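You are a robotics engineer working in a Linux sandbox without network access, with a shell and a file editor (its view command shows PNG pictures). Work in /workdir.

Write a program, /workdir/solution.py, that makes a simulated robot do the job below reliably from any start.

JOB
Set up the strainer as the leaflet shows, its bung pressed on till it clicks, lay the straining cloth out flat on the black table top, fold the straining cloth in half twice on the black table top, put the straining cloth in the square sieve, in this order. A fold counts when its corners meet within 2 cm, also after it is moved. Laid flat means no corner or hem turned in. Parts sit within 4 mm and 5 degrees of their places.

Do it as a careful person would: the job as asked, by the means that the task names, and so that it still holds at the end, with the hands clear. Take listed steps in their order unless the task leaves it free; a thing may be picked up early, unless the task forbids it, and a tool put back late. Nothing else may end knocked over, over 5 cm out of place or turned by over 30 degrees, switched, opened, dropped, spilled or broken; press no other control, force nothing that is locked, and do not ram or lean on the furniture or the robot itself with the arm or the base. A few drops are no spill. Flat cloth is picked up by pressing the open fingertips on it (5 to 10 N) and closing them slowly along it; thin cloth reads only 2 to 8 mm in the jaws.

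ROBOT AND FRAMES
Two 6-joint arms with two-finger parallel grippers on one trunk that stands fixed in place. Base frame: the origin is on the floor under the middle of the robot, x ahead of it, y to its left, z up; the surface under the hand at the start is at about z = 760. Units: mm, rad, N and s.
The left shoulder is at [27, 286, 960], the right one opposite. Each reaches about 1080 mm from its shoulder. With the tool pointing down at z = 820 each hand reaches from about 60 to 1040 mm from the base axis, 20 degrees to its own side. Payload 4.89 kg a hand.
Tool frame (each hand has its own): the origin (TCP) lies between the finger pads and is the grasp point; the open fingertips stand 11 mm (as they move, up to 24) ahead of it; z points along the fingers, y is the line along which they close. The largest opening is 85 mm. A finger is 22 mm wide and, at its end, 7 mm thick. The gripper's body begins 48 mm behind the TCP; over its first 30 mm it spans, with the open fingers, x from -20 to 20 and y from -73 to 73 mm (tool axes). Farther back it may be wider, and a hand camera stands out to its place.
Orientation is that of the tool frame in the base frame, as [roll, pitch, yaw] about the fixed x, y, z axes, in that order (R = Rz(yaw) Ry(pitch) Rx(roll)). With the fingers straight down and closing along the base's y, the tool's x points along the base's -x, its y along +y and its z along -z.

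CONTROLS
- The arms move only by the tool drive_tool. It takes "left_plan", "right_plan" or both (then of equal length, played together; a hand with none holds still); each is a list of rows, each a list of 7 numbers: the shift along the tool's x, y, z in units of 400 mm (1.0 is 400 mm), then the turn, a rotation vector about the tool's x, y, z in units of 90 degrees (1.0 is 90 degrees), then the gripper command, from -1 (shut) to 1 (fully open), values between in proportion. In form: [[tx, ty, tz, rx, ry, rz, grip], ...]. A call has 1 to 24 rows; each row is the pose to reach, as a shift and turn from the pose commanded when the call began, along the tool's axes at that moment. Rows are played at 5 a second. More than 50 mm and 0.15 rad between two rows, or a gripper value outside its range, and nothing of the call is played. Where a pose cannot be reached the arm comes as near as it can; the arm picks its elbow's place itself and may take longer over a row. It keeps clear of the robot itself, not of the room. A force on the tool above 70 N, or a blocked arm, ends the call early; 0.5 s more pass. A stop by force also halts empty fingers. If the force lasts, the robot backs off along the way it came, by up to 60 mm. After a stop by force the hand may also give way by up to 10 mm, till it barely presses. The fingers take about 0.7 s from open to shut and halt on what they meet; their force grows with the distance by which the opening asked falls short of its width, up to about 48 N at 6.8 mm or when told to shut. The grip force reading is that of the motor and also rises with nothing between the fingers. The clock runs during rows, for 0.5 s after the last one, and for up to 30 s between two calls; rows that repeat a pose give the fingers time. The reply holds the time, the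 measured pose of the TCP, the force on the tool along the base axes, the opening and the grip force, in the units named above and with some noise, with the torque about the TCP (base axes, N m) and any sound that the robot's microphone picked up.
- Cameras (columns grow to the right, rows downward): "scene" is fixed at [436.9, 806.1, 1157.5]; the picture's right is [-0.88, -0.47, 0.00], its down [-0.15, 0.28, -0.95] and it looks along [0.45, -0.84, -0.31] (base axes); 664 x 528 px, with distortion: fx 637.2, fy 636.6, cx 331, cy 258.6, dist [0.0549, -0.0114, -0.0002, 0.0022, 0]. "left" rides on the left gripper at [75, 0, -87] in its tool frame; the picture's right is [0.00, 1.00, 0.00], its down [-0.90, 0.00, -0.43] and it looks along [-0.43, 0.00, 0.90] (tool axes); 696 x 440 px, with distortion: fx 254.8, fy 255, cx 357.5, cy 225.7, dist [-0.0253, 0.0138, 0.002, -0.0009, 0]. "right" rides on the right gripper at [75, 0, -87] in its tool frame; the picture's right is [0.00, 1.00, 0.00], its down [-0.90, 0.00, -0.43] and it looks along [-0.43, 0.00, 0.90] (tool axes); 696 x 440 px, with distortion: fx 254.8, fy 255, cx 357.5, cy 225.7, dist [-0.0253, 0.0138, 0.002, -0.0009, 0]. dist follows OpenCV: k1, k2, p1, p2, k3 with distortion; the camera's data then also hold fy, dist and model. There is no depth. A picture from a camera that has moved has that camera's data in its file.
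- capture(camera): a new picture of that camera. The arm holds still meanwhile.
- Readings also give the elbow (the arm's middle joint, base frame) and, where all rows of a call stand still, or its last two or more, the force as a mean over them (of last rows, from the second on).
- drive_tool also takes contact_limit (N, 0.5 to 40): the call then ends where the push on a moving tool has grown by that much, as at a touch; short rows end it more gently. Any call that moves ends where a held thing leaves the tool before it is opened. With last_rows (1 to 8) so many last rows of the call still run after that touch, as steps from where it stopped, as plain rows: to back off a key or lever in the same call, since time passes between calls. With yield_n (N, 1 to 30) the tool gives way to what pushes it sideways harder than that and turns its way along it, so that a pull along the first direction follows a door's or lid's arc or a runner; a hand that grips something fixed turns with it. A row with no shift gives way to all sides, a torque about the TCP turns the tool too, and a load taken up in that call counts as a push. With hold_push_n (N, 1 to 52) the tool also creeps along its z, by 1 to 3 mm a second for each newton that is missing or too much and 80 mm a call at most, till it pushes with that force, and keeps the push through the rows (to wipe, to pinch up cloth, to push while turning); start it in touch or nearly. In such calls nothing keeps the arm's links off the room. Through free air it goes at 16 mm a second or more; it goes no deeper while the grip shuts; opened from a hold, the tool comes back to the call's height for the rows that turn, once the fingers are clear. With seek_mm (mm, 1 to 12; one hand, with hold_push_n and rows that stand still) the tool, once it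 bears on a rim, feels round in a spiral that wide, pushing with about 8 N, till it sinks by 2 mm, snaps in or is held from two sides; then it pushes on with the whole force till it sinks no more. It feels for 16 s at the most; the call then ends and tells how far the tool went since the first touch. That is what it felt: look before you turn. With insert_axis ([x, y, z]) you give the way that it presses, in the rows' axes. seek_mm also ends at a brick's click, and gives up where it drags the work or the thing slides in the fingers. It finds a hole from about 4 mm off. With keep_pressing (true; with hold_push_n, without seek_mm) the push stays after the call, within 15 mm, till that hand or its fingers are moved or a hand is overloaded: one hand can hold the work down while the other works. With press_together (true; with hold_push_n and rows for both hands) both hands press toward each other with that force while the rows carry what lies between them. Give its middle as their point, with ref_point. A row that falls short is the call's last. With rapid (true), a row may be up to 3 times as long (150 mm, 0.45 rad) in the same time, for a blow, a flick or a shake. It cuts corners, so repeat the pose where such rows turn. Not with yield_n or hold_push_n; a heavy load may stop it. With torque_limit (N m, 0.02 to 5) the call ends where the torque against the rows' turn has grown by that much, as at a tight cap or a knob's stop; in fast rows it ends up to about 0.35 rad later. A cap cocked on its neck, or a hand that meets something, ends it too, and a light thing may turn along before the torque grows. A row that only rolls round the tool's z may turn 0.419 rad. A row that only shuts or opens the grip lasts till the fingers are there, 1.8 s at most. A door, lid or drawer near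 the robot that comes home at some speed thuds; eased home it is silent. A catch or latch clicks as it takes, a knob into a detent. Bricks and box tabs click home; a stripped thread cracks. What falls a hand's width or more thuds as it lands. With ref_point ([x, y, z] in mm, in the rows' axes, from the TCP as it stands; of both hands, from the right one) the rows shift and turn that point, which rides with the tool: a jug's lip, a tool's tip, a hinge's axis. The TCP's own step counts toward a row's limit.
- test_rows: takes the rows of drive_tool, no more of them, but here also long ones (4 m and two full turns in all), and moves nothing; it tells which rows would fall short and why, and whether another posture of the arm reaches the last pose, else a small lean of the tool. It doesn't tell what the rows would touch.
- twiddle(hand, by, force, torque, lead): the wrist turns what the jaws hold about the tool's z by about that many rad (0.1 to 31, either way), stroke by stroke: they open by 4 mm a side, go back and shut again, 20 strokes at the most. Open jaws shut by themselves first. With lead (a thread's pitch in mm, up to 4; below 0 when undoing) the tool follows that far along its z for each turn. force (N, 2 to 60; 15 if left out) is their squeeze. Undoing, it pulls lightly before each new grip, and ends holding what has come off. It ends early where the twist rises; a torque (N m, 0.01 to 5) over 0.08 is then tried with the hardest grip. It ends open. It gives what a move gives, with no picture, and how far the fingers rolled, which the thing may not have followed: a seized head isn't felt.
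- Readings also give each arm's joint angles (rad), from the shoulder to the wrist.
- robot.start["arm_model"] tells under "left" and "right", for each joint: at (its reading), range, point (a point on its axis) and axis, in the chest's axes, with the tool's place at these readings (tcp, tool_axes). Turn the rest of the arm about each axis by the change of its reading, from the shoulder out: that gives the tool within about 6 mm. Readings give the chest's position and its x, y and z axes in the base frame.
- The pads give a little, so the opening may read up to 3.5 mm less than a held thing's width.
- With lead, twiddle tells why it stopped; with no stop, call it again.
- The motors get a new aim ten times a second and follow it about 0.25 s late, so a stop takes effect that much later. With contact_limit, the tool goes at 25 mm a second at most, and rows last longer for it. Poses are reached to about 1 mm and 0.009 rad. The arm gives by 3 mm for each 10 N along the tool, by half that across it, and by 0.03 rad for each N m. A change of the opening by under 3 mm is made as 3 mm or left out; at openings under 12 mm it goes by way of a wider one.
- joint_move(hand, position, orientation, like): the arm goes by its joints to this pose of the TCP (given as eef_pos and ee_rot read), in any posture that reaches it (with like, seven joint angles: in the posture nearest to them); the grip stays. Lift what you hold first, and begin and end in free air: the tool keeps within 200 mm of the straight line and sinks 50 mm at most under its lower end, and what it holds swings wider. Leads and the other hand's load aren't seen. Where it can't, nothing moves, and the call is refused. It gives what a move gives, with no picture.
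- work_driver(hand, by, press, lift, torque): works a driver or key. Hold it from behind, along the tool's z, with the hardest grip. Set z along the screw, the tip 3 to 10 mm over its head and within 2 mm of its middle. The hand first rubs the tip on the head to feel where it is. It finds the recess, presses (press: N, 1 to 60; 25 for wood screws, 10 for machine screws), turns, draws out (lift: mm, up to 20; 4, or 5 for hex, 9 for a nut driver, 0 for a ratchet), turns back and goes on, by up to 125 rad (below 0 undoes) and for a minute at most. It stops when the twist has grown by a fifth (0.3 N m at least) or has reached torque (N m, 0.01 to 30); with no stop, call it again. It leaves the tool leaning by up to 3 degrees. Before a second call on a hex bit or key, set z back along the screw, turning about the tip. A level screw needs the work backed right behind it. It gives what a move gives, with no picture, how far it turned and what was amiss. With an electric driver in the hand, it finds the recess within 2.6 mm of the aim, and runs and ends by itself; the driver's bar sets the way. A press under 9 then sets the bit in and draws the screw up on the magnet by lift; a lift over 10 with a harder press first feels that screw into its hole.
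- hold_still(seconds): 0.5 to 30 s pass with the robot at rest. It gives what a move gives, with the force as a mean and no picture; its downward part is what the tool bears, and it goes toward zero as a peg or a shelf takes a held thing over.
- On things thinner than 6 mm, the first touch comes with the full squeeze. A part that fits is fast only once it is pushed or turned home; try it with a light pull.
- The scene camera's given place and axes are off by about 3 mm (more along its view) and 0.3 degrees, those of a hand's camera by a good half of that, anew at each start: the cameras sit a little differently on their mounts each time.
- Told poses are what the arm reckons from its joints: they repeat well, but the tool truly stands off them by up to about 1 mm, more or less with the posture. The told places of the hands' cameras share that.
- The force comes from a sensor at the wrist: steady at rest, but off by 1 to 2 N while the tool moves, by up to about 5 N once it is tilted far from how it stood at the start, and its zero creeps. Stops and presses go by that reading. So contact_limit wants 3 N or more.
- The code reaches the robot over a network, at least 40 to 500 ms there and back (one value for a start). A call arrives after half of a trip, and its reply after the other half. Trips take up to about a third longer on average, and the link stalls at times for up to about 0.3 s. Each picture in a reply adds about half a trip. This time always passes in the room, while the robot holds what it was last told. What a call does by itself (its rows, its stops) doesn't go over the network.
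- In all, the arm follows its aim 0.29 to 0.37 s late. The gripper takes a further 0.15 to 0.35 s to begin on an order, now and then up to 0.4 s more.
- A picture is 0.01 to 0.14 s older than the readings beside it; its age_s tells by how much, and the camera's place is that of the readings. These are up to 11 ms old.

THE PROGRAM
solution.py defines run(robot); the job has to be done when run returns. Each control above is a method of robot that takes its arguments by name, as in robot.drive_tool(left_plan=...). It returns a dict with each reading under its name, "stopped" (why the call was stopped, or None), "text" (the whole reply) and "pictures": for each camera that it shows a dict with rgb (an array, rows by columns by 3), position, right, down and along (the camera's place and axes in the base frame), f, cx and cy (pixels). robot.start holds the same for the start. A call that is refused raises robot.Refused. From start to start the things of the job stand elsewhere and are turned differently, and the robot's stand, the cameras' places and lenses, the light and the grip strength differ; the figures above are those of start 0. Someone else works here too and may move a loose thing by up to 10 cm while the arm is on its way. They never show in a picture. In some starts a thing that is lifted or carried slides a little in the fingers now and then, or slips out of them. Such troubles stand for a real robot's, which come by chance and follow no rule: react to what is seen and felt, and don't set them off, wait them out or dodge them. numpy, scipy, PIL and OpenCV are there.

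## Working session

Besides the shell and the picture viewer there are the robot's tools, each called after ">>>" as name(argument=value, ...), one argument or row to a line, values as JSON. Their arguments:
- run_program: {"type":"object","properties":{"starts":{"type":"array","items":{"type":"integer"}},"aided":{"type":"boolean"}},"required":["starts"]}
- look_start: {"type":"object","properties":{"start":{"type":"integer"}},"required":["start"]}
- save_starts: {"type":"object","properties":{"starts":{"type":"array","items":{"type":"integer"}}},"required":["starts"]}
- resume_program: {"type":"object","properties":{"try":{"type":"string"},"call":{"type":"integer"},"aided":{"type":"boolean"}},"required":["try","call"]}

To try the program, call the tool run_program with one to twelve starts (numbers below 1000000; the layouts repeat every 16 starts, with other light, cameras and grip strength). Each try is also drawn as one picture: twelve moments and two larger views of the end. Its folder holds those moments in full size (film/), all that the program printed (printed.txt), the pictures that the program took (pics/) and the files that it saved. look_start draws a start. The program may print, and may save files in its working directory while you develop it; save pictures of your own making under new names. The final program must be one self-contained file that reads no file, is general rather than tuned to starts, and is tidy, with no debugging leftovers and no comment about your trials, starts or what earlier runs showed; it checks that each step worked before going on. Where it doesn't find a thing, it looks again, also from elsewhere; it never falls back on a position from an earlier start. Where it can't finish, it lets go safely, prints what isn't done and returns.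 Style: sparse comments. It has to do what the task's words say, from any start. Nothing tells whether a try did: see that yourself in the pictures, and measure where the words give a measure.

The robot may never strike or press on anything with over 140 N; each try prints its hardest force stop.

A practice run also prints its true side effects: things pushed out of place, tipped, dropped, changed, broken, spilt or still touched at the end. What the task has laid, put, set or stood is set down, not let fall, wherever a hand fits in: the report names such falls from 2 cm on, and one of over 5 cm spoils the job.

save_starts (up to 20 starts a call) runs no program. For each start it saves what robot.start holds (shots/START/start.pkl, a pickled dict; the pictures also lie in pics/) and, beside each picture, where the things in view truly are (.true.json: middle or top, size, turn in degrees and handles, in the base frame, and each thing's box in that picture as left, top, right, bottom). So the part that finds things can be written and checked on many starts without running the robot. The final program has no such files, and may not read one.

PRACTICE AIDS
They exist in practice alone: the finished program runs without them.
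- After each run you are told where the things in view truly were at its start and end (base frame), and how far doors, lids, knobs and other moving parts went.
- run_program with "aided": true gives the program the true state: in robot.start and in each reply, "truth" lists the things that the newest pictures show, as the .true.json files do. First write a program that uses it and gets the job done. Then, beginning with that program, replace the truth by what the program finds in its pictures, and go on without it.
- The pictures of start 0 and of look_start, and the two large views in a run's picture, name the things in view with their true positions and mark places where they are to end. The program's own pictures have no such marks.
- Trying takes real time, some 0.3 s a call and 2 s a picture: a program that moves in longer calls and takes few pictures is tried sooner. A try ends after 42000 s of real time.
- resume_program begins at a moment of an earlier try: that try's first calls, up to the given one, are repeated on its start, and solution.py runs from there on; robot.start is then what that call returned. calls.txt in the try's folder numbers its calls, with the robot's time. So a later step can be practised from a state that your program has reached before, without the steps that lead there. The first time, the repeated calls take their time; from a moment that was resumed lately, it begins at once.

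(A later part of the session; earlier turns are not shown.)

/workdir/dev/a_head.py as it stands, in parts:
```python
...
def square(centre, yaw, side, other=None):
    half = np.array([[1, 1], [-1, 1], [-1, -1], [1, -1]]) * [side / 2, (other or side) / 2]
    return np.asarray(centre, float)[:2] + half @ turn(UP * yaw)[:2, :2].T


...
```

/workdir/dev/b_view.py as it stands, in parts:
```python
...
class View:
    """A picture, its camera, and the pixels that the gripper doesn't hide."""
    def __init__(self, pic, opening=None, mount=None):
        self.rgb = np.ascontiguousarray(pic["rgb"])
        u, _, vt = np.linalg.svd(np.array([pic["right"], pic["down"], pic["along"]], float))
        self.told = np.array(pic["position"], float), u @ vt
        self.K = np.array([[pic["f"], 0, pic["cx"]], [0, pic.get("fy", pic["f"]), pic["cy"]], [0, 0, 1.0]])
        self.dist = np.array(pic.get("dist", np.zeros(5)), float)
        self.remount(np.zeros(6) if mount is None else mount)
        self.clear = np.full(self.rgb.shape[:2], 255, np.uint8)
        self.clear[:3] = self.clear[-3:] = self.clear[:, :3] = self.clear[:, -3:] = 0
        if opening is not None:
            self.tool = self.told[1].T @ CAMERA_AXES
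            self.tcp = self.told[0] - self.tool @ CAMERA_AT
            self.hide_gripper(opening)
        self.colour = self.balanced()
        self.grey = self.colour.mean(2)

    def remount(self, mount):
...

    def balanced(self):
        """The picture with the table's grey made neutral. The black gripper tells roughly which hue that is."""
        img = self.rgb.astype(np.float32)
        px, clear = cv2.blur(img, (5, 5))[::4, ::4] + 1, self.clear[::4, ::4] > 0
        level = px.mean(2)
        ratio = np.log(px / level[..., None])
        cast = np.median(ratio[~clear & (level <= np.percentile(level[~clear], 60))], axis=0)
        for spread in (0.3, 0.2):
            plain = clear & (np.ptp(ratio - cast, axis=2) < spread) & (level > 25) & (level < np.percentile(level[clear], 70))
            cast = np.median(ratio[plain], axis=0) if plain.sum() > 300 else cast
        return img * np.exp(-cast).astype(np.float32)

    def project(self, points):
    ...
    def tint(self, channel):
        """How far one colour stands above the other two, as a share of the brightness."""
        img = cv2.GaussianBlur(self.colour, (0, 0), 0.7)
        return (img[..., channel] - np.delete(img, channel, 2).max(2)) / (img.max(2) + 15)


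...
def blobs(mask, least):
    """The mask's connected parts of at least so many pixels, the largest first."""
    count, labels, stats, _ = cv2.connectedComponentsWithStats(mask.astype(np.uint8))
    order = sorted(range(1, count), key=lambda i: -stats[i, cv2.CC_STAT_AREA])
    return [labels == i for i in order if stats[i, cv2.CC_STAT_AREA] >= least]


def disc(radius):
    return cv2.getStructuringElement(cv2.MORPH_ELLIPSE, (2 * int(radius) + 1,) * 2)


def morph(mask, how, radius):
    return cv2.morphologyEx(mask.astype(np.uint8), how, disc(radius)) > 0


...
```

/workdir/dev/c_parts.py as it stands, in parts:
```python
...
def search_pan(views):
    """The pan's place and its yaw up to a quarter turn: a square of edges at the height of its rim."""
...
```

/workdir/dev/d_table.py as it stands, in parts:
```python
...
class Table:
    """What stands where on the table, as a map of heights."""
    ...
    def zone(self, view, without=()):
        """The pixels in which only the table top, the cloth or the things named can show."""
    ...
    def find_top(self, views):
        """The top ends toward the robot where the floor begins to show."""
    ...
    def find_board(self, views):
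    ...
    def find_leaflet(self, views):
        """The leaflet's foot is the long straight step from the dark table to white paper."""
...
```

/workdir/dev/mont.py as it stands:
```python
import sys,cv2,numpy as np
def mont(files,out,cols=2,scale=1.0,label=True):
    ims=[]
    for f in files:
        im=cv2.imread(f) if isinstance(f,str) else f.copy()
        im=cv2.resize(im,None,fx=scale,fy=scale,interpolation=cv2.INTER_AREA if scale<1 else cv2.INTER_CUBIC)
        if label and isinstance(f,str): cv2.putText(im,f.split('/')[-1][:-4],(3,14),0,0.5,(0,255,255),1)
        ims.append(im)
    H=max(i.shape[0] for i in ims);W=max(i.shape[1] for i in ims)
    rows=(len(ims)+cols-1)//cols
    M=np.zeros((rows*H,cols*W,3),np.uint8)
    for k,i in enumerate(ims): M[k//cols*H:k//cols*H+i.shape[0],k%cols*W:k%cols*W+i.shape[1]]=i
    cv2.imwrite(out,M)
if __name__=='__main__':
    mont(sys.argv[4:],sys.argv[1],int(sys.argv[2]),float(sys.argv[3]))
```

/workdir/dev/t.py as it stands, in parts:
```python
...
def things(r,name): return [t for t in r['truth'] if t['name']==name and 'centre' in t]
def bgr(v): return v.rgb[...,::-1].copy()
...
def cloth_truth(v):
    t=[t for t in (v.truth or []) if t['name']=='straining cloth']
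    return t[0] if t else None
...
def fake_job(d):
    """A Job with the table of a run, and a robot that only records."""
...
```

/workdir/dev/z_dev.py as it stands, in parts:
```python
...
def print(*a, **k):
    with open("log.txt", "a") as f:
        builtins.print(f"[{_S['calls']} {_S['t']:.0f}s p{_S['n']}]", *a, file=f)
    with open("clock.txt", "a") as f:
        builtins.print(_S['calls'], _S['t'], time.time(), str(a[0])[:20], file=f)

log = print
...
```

```bash
cd /workdir && sed -n 1,175p dev/f_strainer.py; for s in 39 40 48 58; do cat runs/125_start$s/log.txt | head -8; done
```

```text
# ---------------------------------------------------------------- the job

class Bench:
    """Finding things, and the grasps that all parts share."""

    def __init__(self, robot):
        self.table = Table()
        self.arms = Arms(robot, self.table)
        self.pan = self.sieve = self.sighting = self.lead = None
        self.pan_lost, self.first_views = False, []

    def overview(self, shift=0.0):
        views = []
        for x, lean in ((400.0, -0.1), (690.0, 0.0)):
            self.arms.move_all({h: [(at(self.arms.pos(h), max(self.arms.pos(h)[2], TABLE + 300)),),
                                    ([x + shift, y + shift, TABLE + 440], down(0, lean), 85.0)]
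                                for h, y in zip(HANDS, (260, -210))}, 48.0)
            views += [self.arms.look(h) for h in HANDS]
        return views

    def survey(self):
        table = self.table
        for shift in (0.0, 60.0, -50.0):
            views = self.overview(shift)
            pan = search_pan(views)
            if pan is not None and table.find_top(views) and table.find_board(views) and table.find_leaflet(views):
                break
        else:
            raise Mishap("the table, the pan, the board or the leaflet can't be seen")
        self.set_pan(pan)
        table.trim_top()
        self.note_loose_things(views)
        self.first_views = views
        self.calibrate_on_pan()
        return True

    def note_loose_things(self, views):
        table = self.table
        sieve = search_sieve(views, table.grid)
        if sieve is not None:
            self.mark_sieve(sieve)
        cloth = table.cloth_in(views)
        if cloth is not None:
            table.things["cloth"] = morph(cloth, cv2.MORPH_DILATE, 1), CLOTH_HEAP

    def set_pan(self, pose):
        self.pan = pose
        grid = self.table.grid
        outer, inner = (grid.polygon(square(pose, pose[2], PAN_SIDE + extra)) for extra in (2, -12))
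        self.table.things.update(pan=(outer, PAN_HEIGHT), walls=(outer & ~inner, PAN_HEIGHT))

    def mark_sieve(self, pose):
        self.table.mark("sieve", square(pose, pose[3], SIEVE_SIDE + 2), pose[2] - TABLE + 2)

    def pan_point(self, x=0.0, y=0.0, z=0.0):
        return at(self.pan, TABLE) + turn(UP * self.pan[2]) @ [x, y, z]

    def calibrate_on_pan(self):
        """Measures the pan from several sides, and with it how the left camera sits on its hand."""
        arms = self.arms
        for _ in range(3):
            rim = self.pan_point(z=PAN_HEIGHT)
            radial = bearing(rim - arms.base["left"])
            views = [arms.inspect("left", rim, radial + h, height, ahead)
                     for h, height, ahead in ((0.1, 300, 50), (1.6, 250, 30), (-1.3, 260, 30), (-1.3, 170, 40))]
            pose, mount, share = fit_outline(views, [v.grey for v in views], pan_outline, self.pan, [20, 20, 0.2], 2,
                                             (9, 4, 2.5, 2), arms.mount["left"])
            notches = notch_evidence(views, pose)
            log("pan", pose, mount, share, notches)
            if share > 0.8 and abs(notches) > 1.5:
                pose[2] = wrap(pose[2] + (notches < 0) * np.pi / 2, np.pi)
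                arms.mount["left"] = mount
                return self.set_pan(pose)
            self.search_for_pan()
        raise Mishap("the pan can't be made out")

    def search_for_pan(self):
        pose = search_pan(self.overview(np.random.uniform(-40, 40)))
        if pose is not None:
            self.set_pan(pose)

    def recheck_pan(self, view):
        """Follows small shifts of the pan; a large one is a mishap."""
        for reaches in ((4, 2.5, 2), (14, 7, 3, 2)):
            pose, _, share = fit_outline([view], [view.grey], pan_outline, self.pan, [3, 3, 0.03], 2, reaches)
            if share > 0.7:
                break
        log("recheck", pose - self.pan, share)
        if share < 0.55:
            raise PanMoved("the pan isn't where it was")
        self.set_pan(pose)

    def best_pose(self, hand, options, opening, without):
        """Of (position, rotation, merit) the best one that the hand reaches without touching anything else."""
        arms, points = self.arms, gripper_points(opening)
        maps = [self.table.heights(without, margin) for margin in (0, 6, 15)]
        best = None
        for p, R, merit, *rest in options:
            slack = min(arms.slack(hand, p, R), arms.slack(hand, p + UP * 110, R))
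            clear = [arms.clearance(p, R, points, heights) > -1.5 for heights in maps]
            score = merit + min(slack, 40) / 40 + 3 * clear[0] + sum(clear)
            hard = arms.clearance(p, R, points, self.table.heights(without + ("cloth",))) if not clear[0] else 0
            if slack > 0 and hard > -1.5 and (best is None or score > best[0]):
                best = score, p, R, *rest
        return None if best is None else best[1:]

    def grasp(self, hand, p, R, opening, shut, widths, still_there=None):
        """Goes down to p with the fingers open, shuts them, and checks that they hold something of that width."""
        arms = self.arms
        arms.travel(hand, p + UP * 32, R, opening)
        if still_there and not still_there(arms.look(hand)):
            raise Mishap("it has been moved")
        touched = arms.move(hand, p, R, step=5.0, contact_limit=6)
        if touched and arms.pos(hand)[2] > p[2] + 6:
            arms.move(hand, p + UP * 50)
            raise Mishap("the fingers met something on the way down")
        if touched:
            arms.move(hand, arms.pos(hand) + UP * 0.8)
        arms.jaws(hand, shut)
        if not widths[0] < arms.width(hand) < widths[1]:
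            arms.jaws(hand, opening)
            arms.move(hand, p + UP * 50)
            raise Mishap("the fingers didn't get hold of it")

    def let_go(self, hand, opening, rise=45.0):
        arms = self.arms
        arms.jaws(hand, opening)
        arms.load[hand] = np.zeros((0, 3))
        arms.move(hand, arms.pos(hand) - arms.rot(hand)[:, 2] * rise, step=20.0)

    def set_down(self, hand, p, R, opening):
        """Lowers what the hand holds till it stands, about at the pose p, and lets go."""
        arms = self.arms
        arms.travel(hand, p + UP * 14, R, step=32.0)
        arms.move(hand, p - UP * 8, R, step=4.0, contact_limit=4)
        self.let_go(hand, opening)

    def free_spot(self, size, yaws, without=(), near=(480.0, 0.0), hands=HANDS):
        """The place and yaw for a rectangle on the bare table, within the hands' reach and near a given place."""
        grid, room = self.table.grid, self.table.room(without).astype(np.float32)
        reach = np.max([np.linalg.norm(grid.xy - self.arms.base[h][:2], axis=2) for h in hands], axis=0)
        cost = 0.03 * np.linalg.norm(grid.xy - near[:2], axis=2)
        cost += np.maximum(reach - 760, 0) + np.maximum(340 - grid.xy[..., 0], 0)
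        half = norm(size) / 2 + grid.step
        window = Grid((-half, -half), (half, half), grid.step)
        best = None
        for k, yaw in enumerate(yaws):
            kernel = window.polygon(square((0, 0), yaw, *size)).astype(np.uint8)
            taken = cv2.filter2D((room == 0).astype(np.float32), -1, kernel / kernel.sum())
            score = np.minimum(cv2.erode(room, kernel), 30) - 300 * taken - cost - 0.5 * k
            cell = np.unravel_index(np.argmax(score), grid.shape)
            if best is None or score[cell] > best[0]:
                best = score[cell], grid.place(cell), yaw
        return best[1:]

    def recover(self):
        """After a mishap: sets down whatever a hand still holds, and lifts both hands clear."""
        arms = self.arms
        arms.rest()
        for hand in HANDS:
            try:
                if len(arms.load[hand]):
                    self.lead = arms.pos(hand) + arms.rot(hand) @ arms.load[hand].mean(0)
                if len(arms.load[hand]) and arms.width(hand) > 0.6 and arms.asked[hand] < arms.width(hand):
                    p, R = arms.pos(hand), arms.rot(hand)
                    load = arms.load[hand] @ R.T
                    middle, size, angle = cv2.minAreaRect(load[:, :2].astype(np.float32))
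                    spot, _ = self.free_spot(np.array(size) + 60, [np.radians(angle)], near=p, hands=(hand,))
                    self.set_down(hand, at(spot - middle, TABLE - load[:, 2].min()), R, arms.width(hand) + 16)
                    self.lead = spot
            except Mishap as mishap:
                print("while setting down:", mishap)
            arms.load[hand] = np.zeros((0, 3))
            try:
[15 29s p8] pan [601.49 343.     0.16] [-0.24  1.89 -2.51  0.   -0.    0.  ] 0.9789473684210527 -4.903280794620514
[15 29s p8] edge 202.85751860397244
[18 25s p12] Traceback (most recent call last):
  File "solution.py", line 2790, in run
    main(Spy(robot))
    ~~~~^^^^^^^^^^^^
  File "solution.py", line 2798, in main
    job.survey()
    ~~~~~~~~~~^^
  File "solution.py", line 993, in survey
[15 27s p8] pan [819.29 319.45   0.03] [-0.52  0.96  1.96  0.    0.    0.  ] 0.997867803837953 7.1149216294288635
[15 27s p8] edge 349.5704341819859
[15 30s p8] pan [518.44 348.85   0.1 ] [ 0.02  1.48 -2.4  -0.   -0.    0.  ] 0.9978858350951374 7.341651797294617
[15 30s p8] edge 202.60960856732265
```

```bash
cd /workdir && dev/py <<'E'
r=Run('125_start40')
print(len(r),[m['cam'] for m in r.meta])
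ims=[]
for n in range(1,5):
    v=r[n];ims.append(bgr(v))
for n in range(1,5):
    v=r[n];ims.append(np.clip(v.colour,0,255).astype(np.uint8)[...,::-1].copy())
mont(ims,'tmp/a.png',4,.6)
views=[r[n] for n in range(1,5)]
t=Table()
print(search_pan(views),t.find_top(views),t.edge)
print(t.find_board(views),t.find_leaflet(views))
E
```

```text
12 ['left', 'right', 'left', 'right', 'left', 'right', 'left', 'right', 'left', 'right', 'left', 'right']
None True 203.3402350542923
True True
```

View /workdir/tmp/a.png

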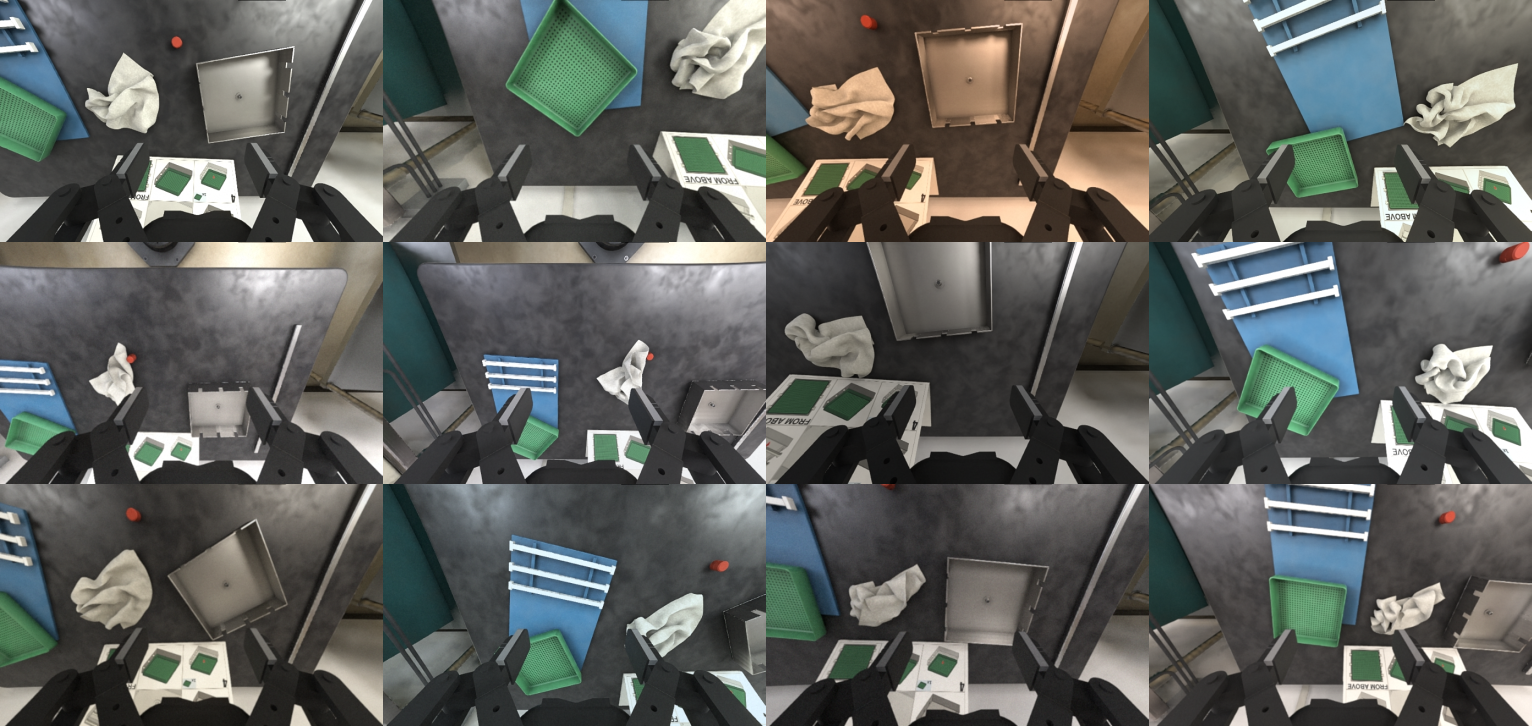

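```bash
cd /workdir && cat dev/py; dev/py <<'E'
r=Run('125_start40')
ims=[]
for n in range(1,5):
    v=r[n];ims.append(bgr(v))
for n in range(1,5):
    v=r[n];ims.append(np.clip(v.colour,0,255).astype(np.uint8)[...,::-1].copy())
for n in range(1,5):
    v=r[n];ims.append(cv2.cvtColor(((np.maximum(v.tint(1), v.tint(2)) > 0.12)*255).astype(np.uint8),cv2.COLOR_GRAY2BGR))
mont(ims,'/workdir/tmp/a.png',4,.6)
E
```

```text
#!/bin/bash
cd /workdir/dev; (echo "from t import *; from t import _S"; cat) | python3 -
```

View /workdir/tmp/a.png

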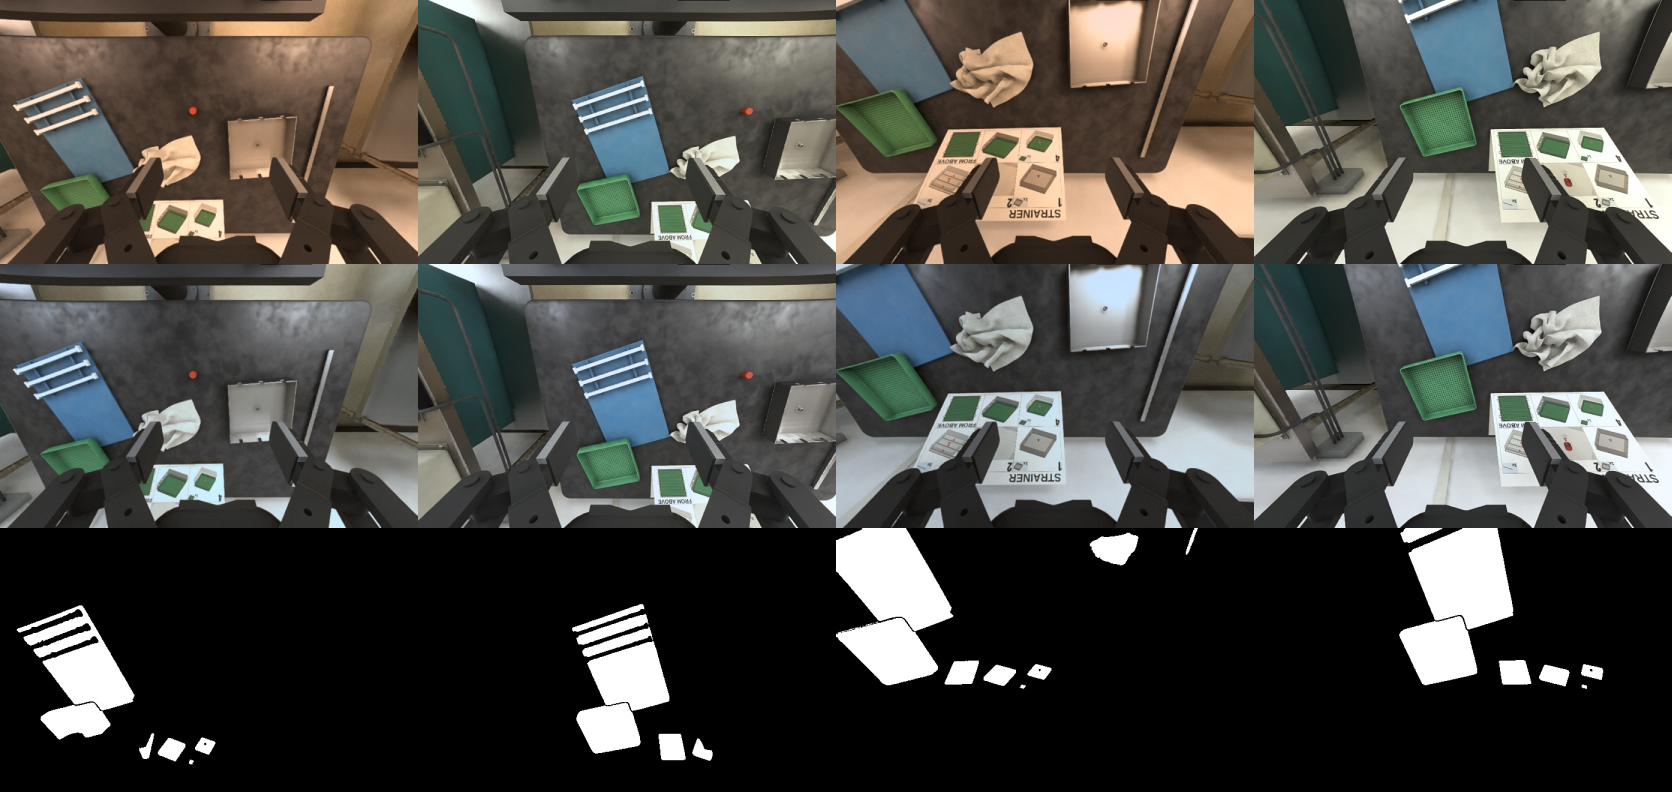

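```bash
cd /workdir && dev/py <<'E'
r=Run('125_start40')
v=r[3]
reg=cv2.blur(v.rgb.astype(np.float32),(3,3))[5:140,395:500].reshape(-1,3)
for lo in range(20,255,15):
    s=reg[(reg[:,1]>=lo)&(reg[:,1]<lo+15)]
    if len(s)>10: print(lo,len(s),np.median(s,0),np.log(np.median(s,0)/np.median(s,0).mean()))
print((v.colour/np.maximum(v.rgb,1))[200,300])
E
```

```text
35 16 [62.39 45.22 32.78] [ 0.29 -0.03 -0.36]
50 90 [78.17 58.78 43.11] [ 0.26 -0.02 -0.33]
65 153 [97.11 73.33 53.78] [ 0.26 -0.02 -0.33]
80 139 [114.33  87.78  66.33] [ 0.25 -0.02 -0.3 ]
95 153 [132.44 102.56  78.78] [ 0.24 -0.02 -0.28]
110 298 [152.39 119.67  92.83] [ 0.23 -0.02 -0.27]
125 880 [169.56 134.   105.67] [ 0.22 -0.02 -0.26]
140 1655 [186.   147.22 117.11] [ 0.21 -0.02 -0.25]
155 1811 [203.78 161.56 129.56] [ 0.21 -0.02 -0.24]
170 1346 [222.22 177.44 143.  ] [ 0.21 -0.02 -0.24]
185 1520 [237.78 192.67 156.33] [ 0.2  -0.02 -0.22]
200 1403 [250.67 208.11 173.11] [ 0.17 -0.01 -0.2 ]
215 4711 [254.44 222.22 204.  ] [ 0.11 -0.02 -0.11]
[0.8  1.03 1.29]
```

```bash
cd /workdir && rm -rf dev/tmp; python3 - <<'E'
import re
p='dev/b_view.py';s=open(p).read()
s=s.replace('''        self.colour = self.balanced()
        self.grey = self.colour.mean(2)
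''','''        gains = self.white_balance()
        self.grey = (self.rgb * gains).mean(2)
        # The cap keeps overexposed places neutral.
        self.colour = np.minimum(self.rgb * gains, 255 * gains.min())
''')
s=s.replace('''    def balanced(self):
        """The picture with the table's grey made neutral. The black gripper tells roughly which hue that is."""
        img = self.rgb.astype(np.float32)
        px, clear = cv2.blur(img, (5, 5))[::4, ::4] + 1, self.clear[::4, ::4] > 0
''','''    def white_balance(self):
        """The gains that make the table's grey neutral. The black gripper tells roughly which hue that is."""
        px, clear = cv2.blur(self.rgb.astype(np.float32), (5, 5))[::4, ::4] + 1, self.clear[::4, ::4] > 0
''')
s=s.replace("        return img * np.exp(-cast).astype(np.float32)\n","        return np.exp(-cast).astype(np.float32)\n")
open(p,'w').write(s)
E
dev/py <<'E'
r=Run('125_start40')
for k in (0,4,8):
    views=[r[n+k] for n in range(1,5)]
    t=Table()
    print(search_pan(views),t.find_top(views),t.edge,t.find_board(views),t.find_leaflet(views), views[0].colour.dtype, views[0].grey.dtype)
print([ (t['name'],t.get('centre')) for t in r[3].truth if 'pan' in t['name']])
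ims=[]
for s in (39,48,58):
    r=Run(f'125_start{s}')
    for n in range(9,13): ims.append(bgr(r[n]))
mont(ims,'/workdir/tmp/a.png',4,.65)
E
```

```text
[560.   420.     0.07] True 203.3402350542923 True True float32 float32
[560.   422.     0.07] True 204.51391196210562 True True float32 float32
[562.   420.     0.07] True 204.74696188260742 True True float32 float32
[('straining pan', [561.0, 418.0, 790.0])]
```

View /workdir/tmp/a.png

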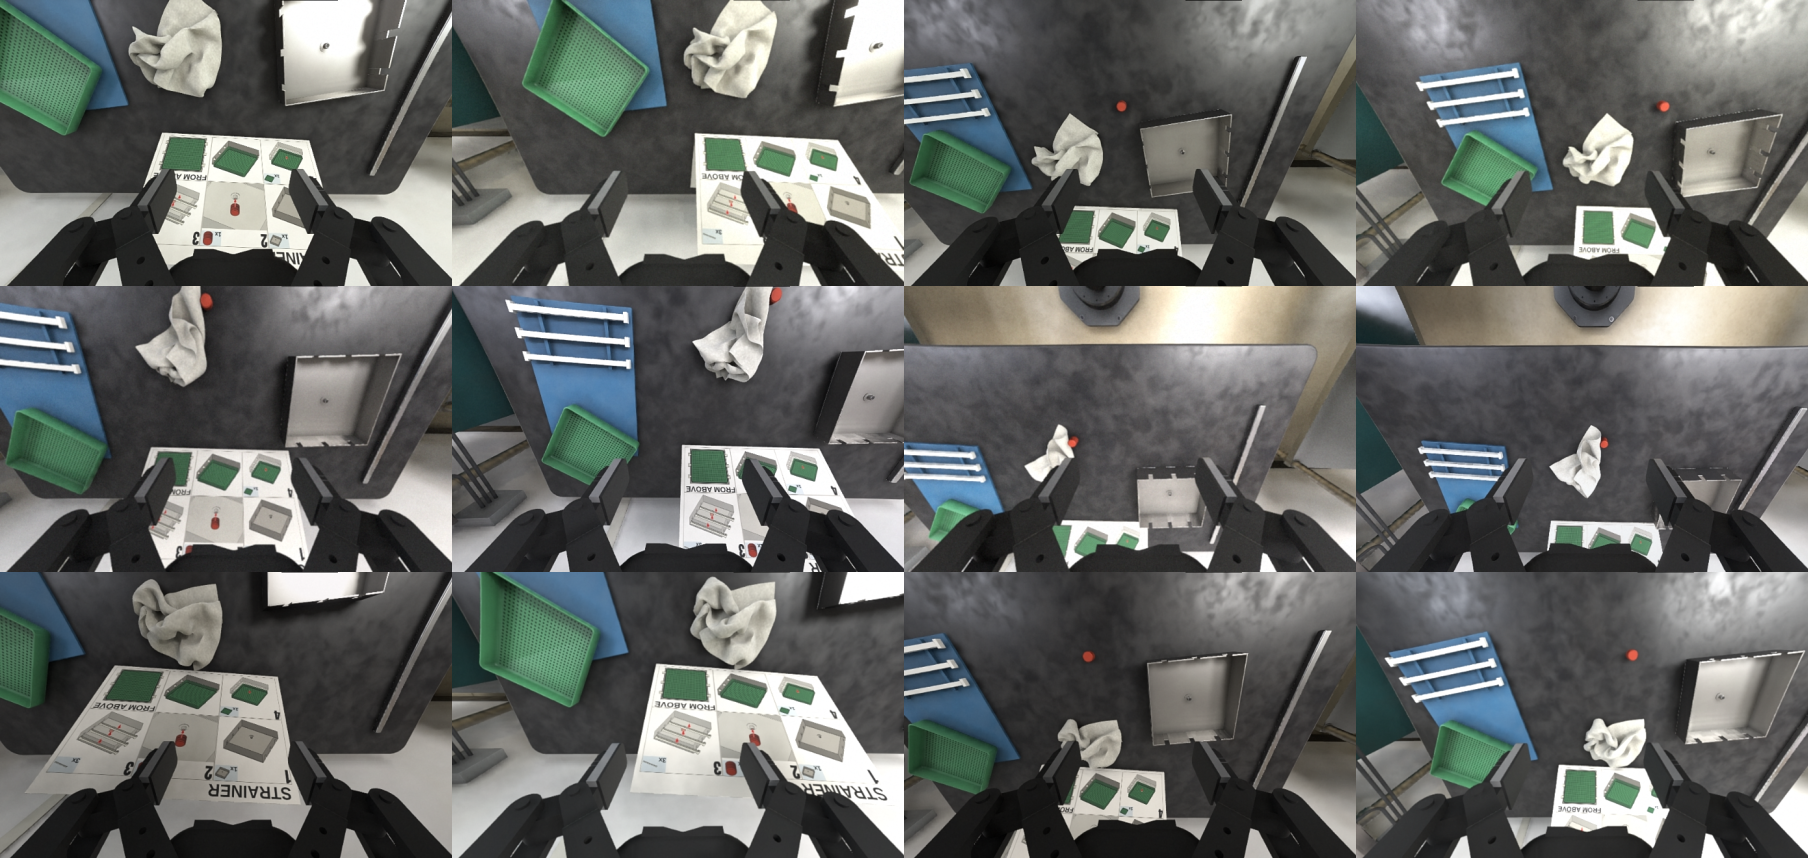

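```bash
cd /workdir && cat > dev/syn.py <<'E'
from t import *
from scipy import fft
def cloth_colour(job,v):
    t=cloth_truth(v)
    c=v.project(np.array(t['centre'])).astype(int)
    reg=v.rgb[max(c[1]-35,0):c[1]+35,c[0]-35:c[0]+35].reshape(-1,3).astype(float)
    lv=reg.mean(1);top=np.percentile(lv,97)
    return np.median(reg[(lv>0.85*top)],0)
def paste(v,poly,col,rng,z=762):
    ss=4;m=np.zeros((v.rgb.shape[0]*ss,v.rgb.shape[1]*ss),np.uint8)
    pts=np.vstack([np.linspace(poly[k-1],poly[k],30,endpoint=False) for k in range(len(poly))])
    px=(v.project(np.c_[pts,np.full(len(pts),z)])+.5)*ss-.5
    cv2.fillPoly(m,[np.round(px*16).astype(np.int32)],255,shift=4)
    a=cv2.GaussianBlur(cv2.resize(m,v.rgb.shape[1::-1],interpolation=cv2.INTER_AREA)/255.,(0,0),.8)[...,None]
    n=cv2.GaussianBlur(rng.normal(size=v.rgb.shape[:2]),(0,0),12);n/=n.std()
    cl=col*(1+.025*n[...,None])+rng.normal(size=v.rgb.shape)*2.5
    pic=dict(v.meta['pic']);pic['rgb']=np.clip(v.rgb*(1-a)+cl*a,0,255).astype(np.uint8)
    return View(pic,v.meta['opening'],v.meta['mount'])
def cases(n=4):
    rng=np.random.default_rng(1)
    for s in (39,48,58):
        r,job=fake_job(f'125_start{s}')
        vs=[r[11],r[12]];cols=[cloth_colour(job,v) for v in vs]
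        job.table.things['heap']=(morph(job.table.things.pop('cloth')[0],cv2.MORPH_DILATE,3),40)
        for k in range(n):
            c=np.array([max(job.table.edge+165,400+rng.uniform(-20,40)),70+rng.uniform(-70,70)])
            poly=square(c,rng.uniform(-.4,.4),312,312) if k%2==0 else square(c-[40,-60],rng.uniform(-.2,.2),156,312)
            gain=rng.uniform(.85,1.0)
            yield s,job,poly,[paste(v,poly,col*gain,rng) for v,col in zip(vs,cols)]
def show(fn,out='/workdir/tmp/a.png',n=4):
    ims=[]
    for s,job,poly,vs in cases(n):
        for v in vs:
            z=job.table.zone(v,('board',));m=fn(v,z);im=bgr(v)
            im[~z]=im[~z]//2
            im[m&~morph(m,cv2.MORPH_ERODE,1)]=(0,0,255);ims.append(im[:300])
    mont(ims,out,4,.62)
E
dev/py <<'E'
from syn import *
show(cloth_mask)
E
```

```text
(no output)
```

View /workdir/tmp/a.png

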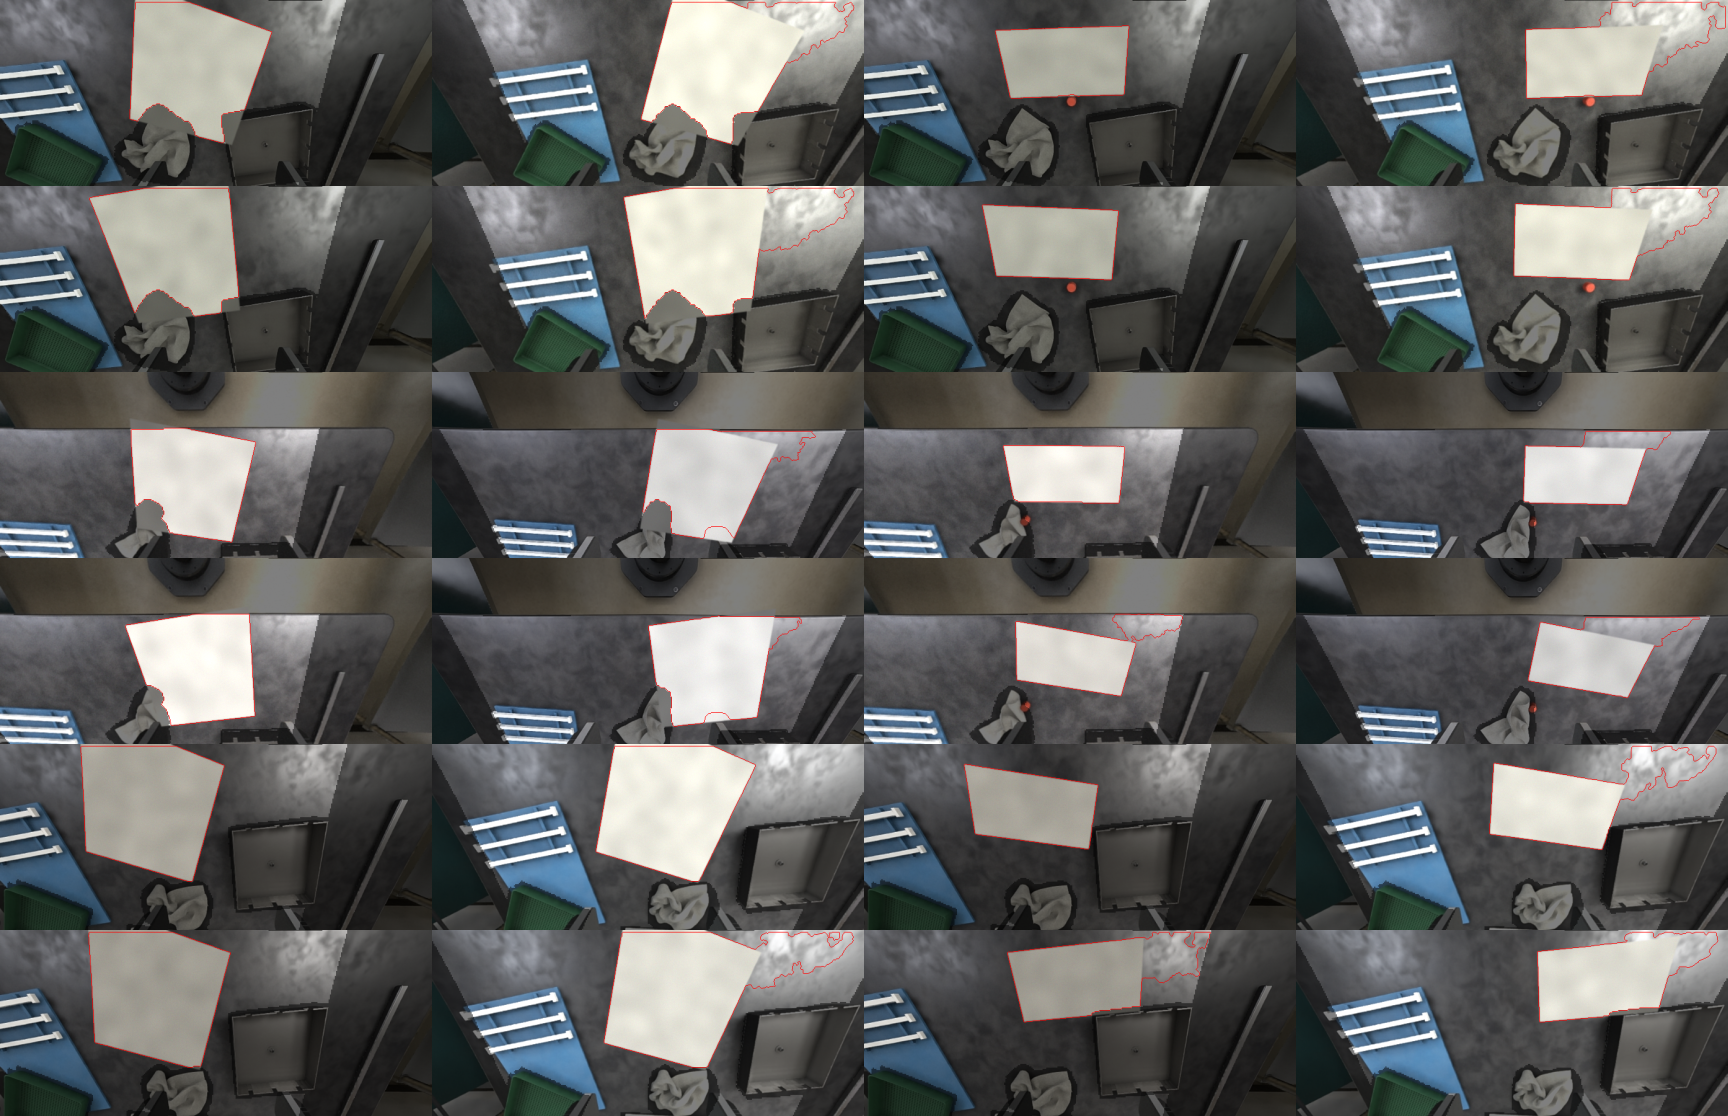

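```bash
cd /workdir && cat > dev/cm2.py <<'E'
from syn import *
def steps_only(level, sharp):
    rows, cols = (np.diff(level, axis=k, append=level.take([-1], k)) * sharp for k in (0, 1))
    source = np.diff(rows, axis=0, prepend=0) + np.diff(cols, axis=1, prepend=0)
    a, b = (2 * np.cos(np.pi * np.arange(n) / n) - 2 for n in level.shape)
    return fft.idctn(fft.dctn(source) / np.minimum(a[:, None] + b, -1e-9))
D={}
def cm2(view, zone, T=0.06):
    zone = zone & (view.clear > 0)
    level = np.log(cv2.GaussianBlur(view.grey, (0, 0), 0.8) + 10)
    smooth = cv2.GaussianBlur(view.colour, (0, 0), 2.0)
    warmth = (smooth[..., :2].mean(2) - smooth[..., 2]) / (smooth.mean(2) + 10)
    coloured = np.max([view.tint(0) - 0.12, view.tint(1), view.tint(2)], axis=0) > 0.1
    zone &= ~morph(coloured, cv2.MORPH_DILATE, 2)
    if zone.sum() < 500:
        return np.zeros_like(zone)
    dark = zone & (level <= np.percentile(level[zone], 30))
    score = level - np.median(level[dark]) + 7 * np.clip(warmth - np.median(warmth[dark]), -0.1, 0.1)
    score = ndimage.median_filter(score, 3)
    slope = np.hypot(cv2.Sobel(level, cv2.CV_32F, 1, 0), cv2.Sobel(level, cv2.CV_32F, 0, 1)) / 8
    steps = steps_only(level, morph(slope > T, cv2.MORPH_DILATE, 1) & zone)
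    steps -= np.median(steps[dark])
    D.update(steps=steps,slope=slope,score=score,zone=zone)
    return zone
E
dev/py <<'E'
from cm2 import *
ims=[]
for i,(s,job,poly,vs) in enumerate(cases()):
    if i%4 in (0,3):
        v=vs[1] if i!=11 else vs[0];cm2(v,job.table.zone(v,('board',)))
        g=lambda a:cv2.applyColorMap(np.clip(a*255,0,255).astype(np.uint8),cv2.COLORMAP_JET)[:300]
        ims+=[bgr(v)[:300],g(D['score']/2*D['zone']),g(D['slope']/.12),g(D['steps']/2+.1)]
mont(ims,'/workdir/tmp/a.png',4,.62)
E
```

```text
(no output)
```

View /workdir/tmp/a.png

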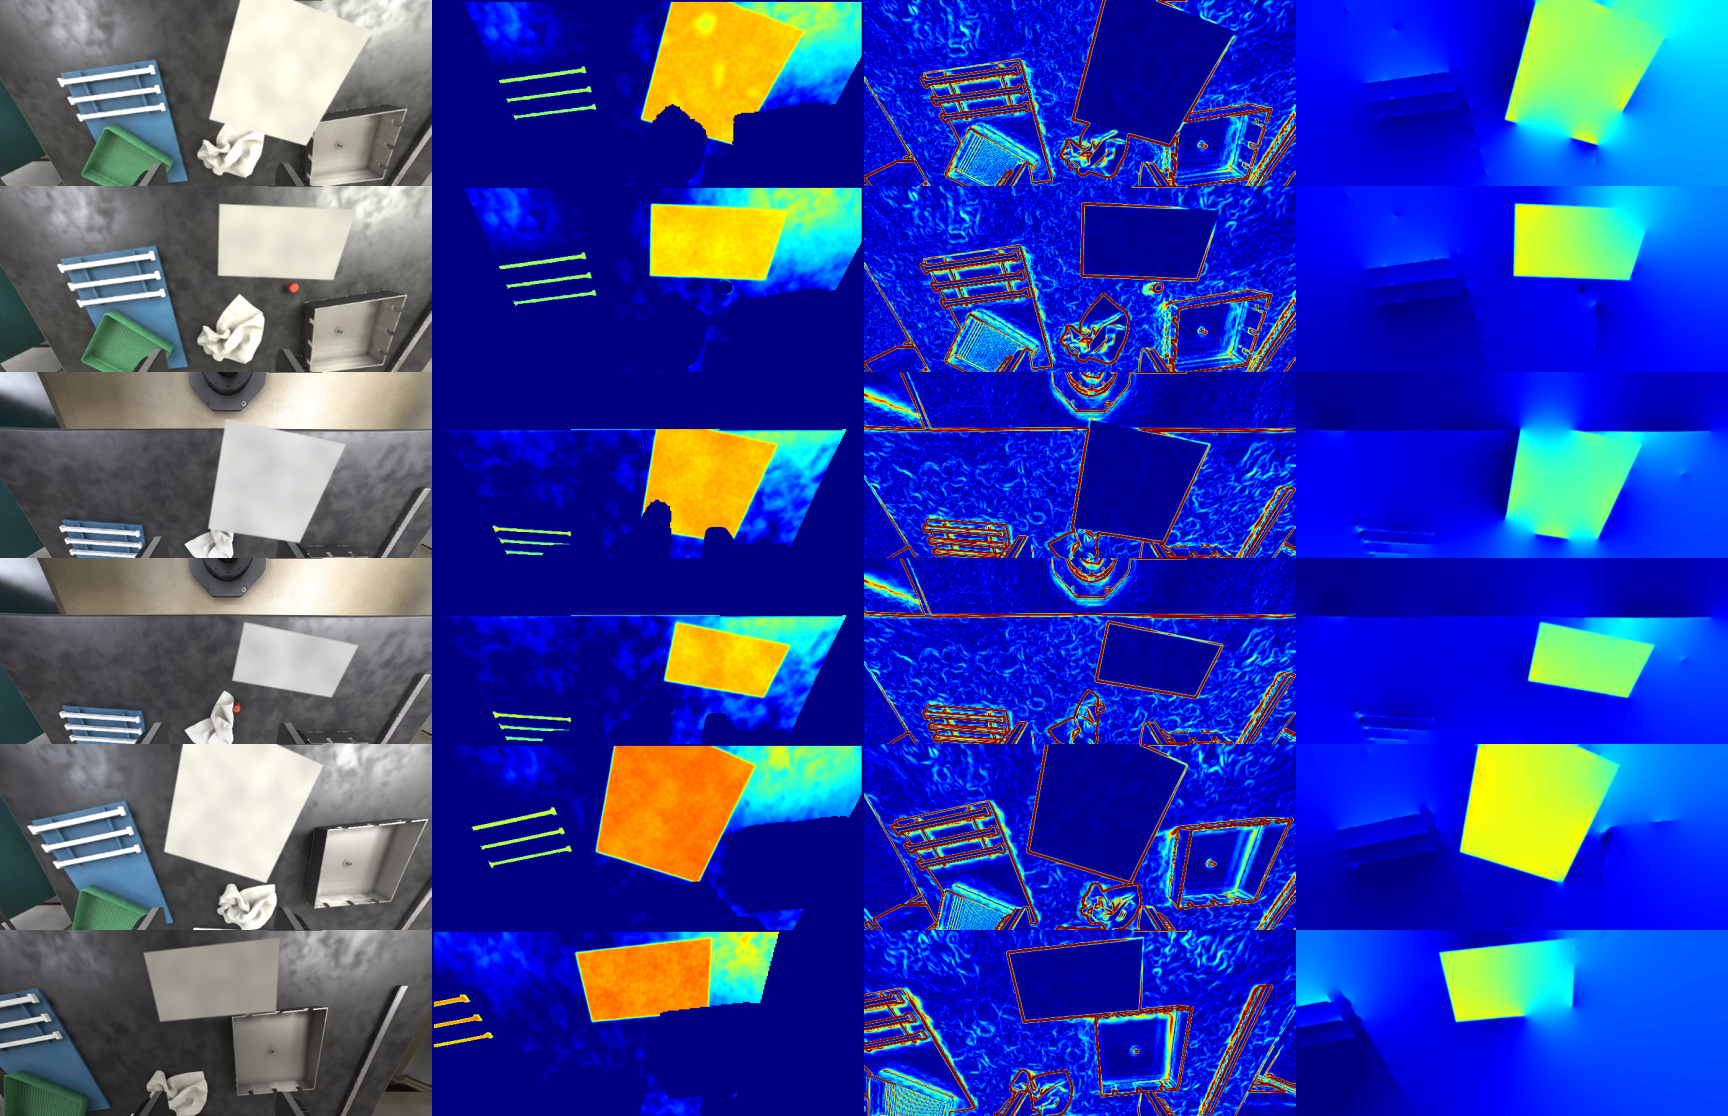

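```bash
cd /workdir && python3 - <<'E'
p='dev/cm2.py';s=open(p).read()
s=s.replace("    return zone\n",'''    score, steps = (image / max(np.percentile(image[zone], 99), 0.3) for image in (score, steps))
    seeds = np.zeros(zone.shape, np.int32)
    seeds[~zone | morph(score < 0.3, cv2.MORPH_ERODE, 1)] = 1
    seeds[morph(zone & (score > 0.68) & (steps > ST), cv2.MORPH_ERODE, 1)] = 2
    relief = np.clip(np.dstack([level * 80 - 250, level * 80 - 250, warmth * W + 128]), 0, 255).astype(np.uint8)
    mask = (cv2.watershed(relief, seeds) != 1) & zone
    keep = np.zeros_like(mask)
    sharp = cv2.dilate(slope, disc(2))
    for blob in blobs(ndimage.binary_fill_holes(mask), 150):
        rim = blob & ~morph(blob, cv2.MORPH_ERODE, 1) & morph(zone, cv2.MORPH_ERODE, 3)
        if rim.sum() > 20 and np.percentile(sharp[rim], 70) > 0.08:
            keep |= blob
    return keep
''').replace("T=0.06","T=0.06, ST=0.62, W=700")
open(p,'w').write(s)
E
dev/py <<'E'
from cm2 import *
show(cm2)
E
```

```text
(no output)
```

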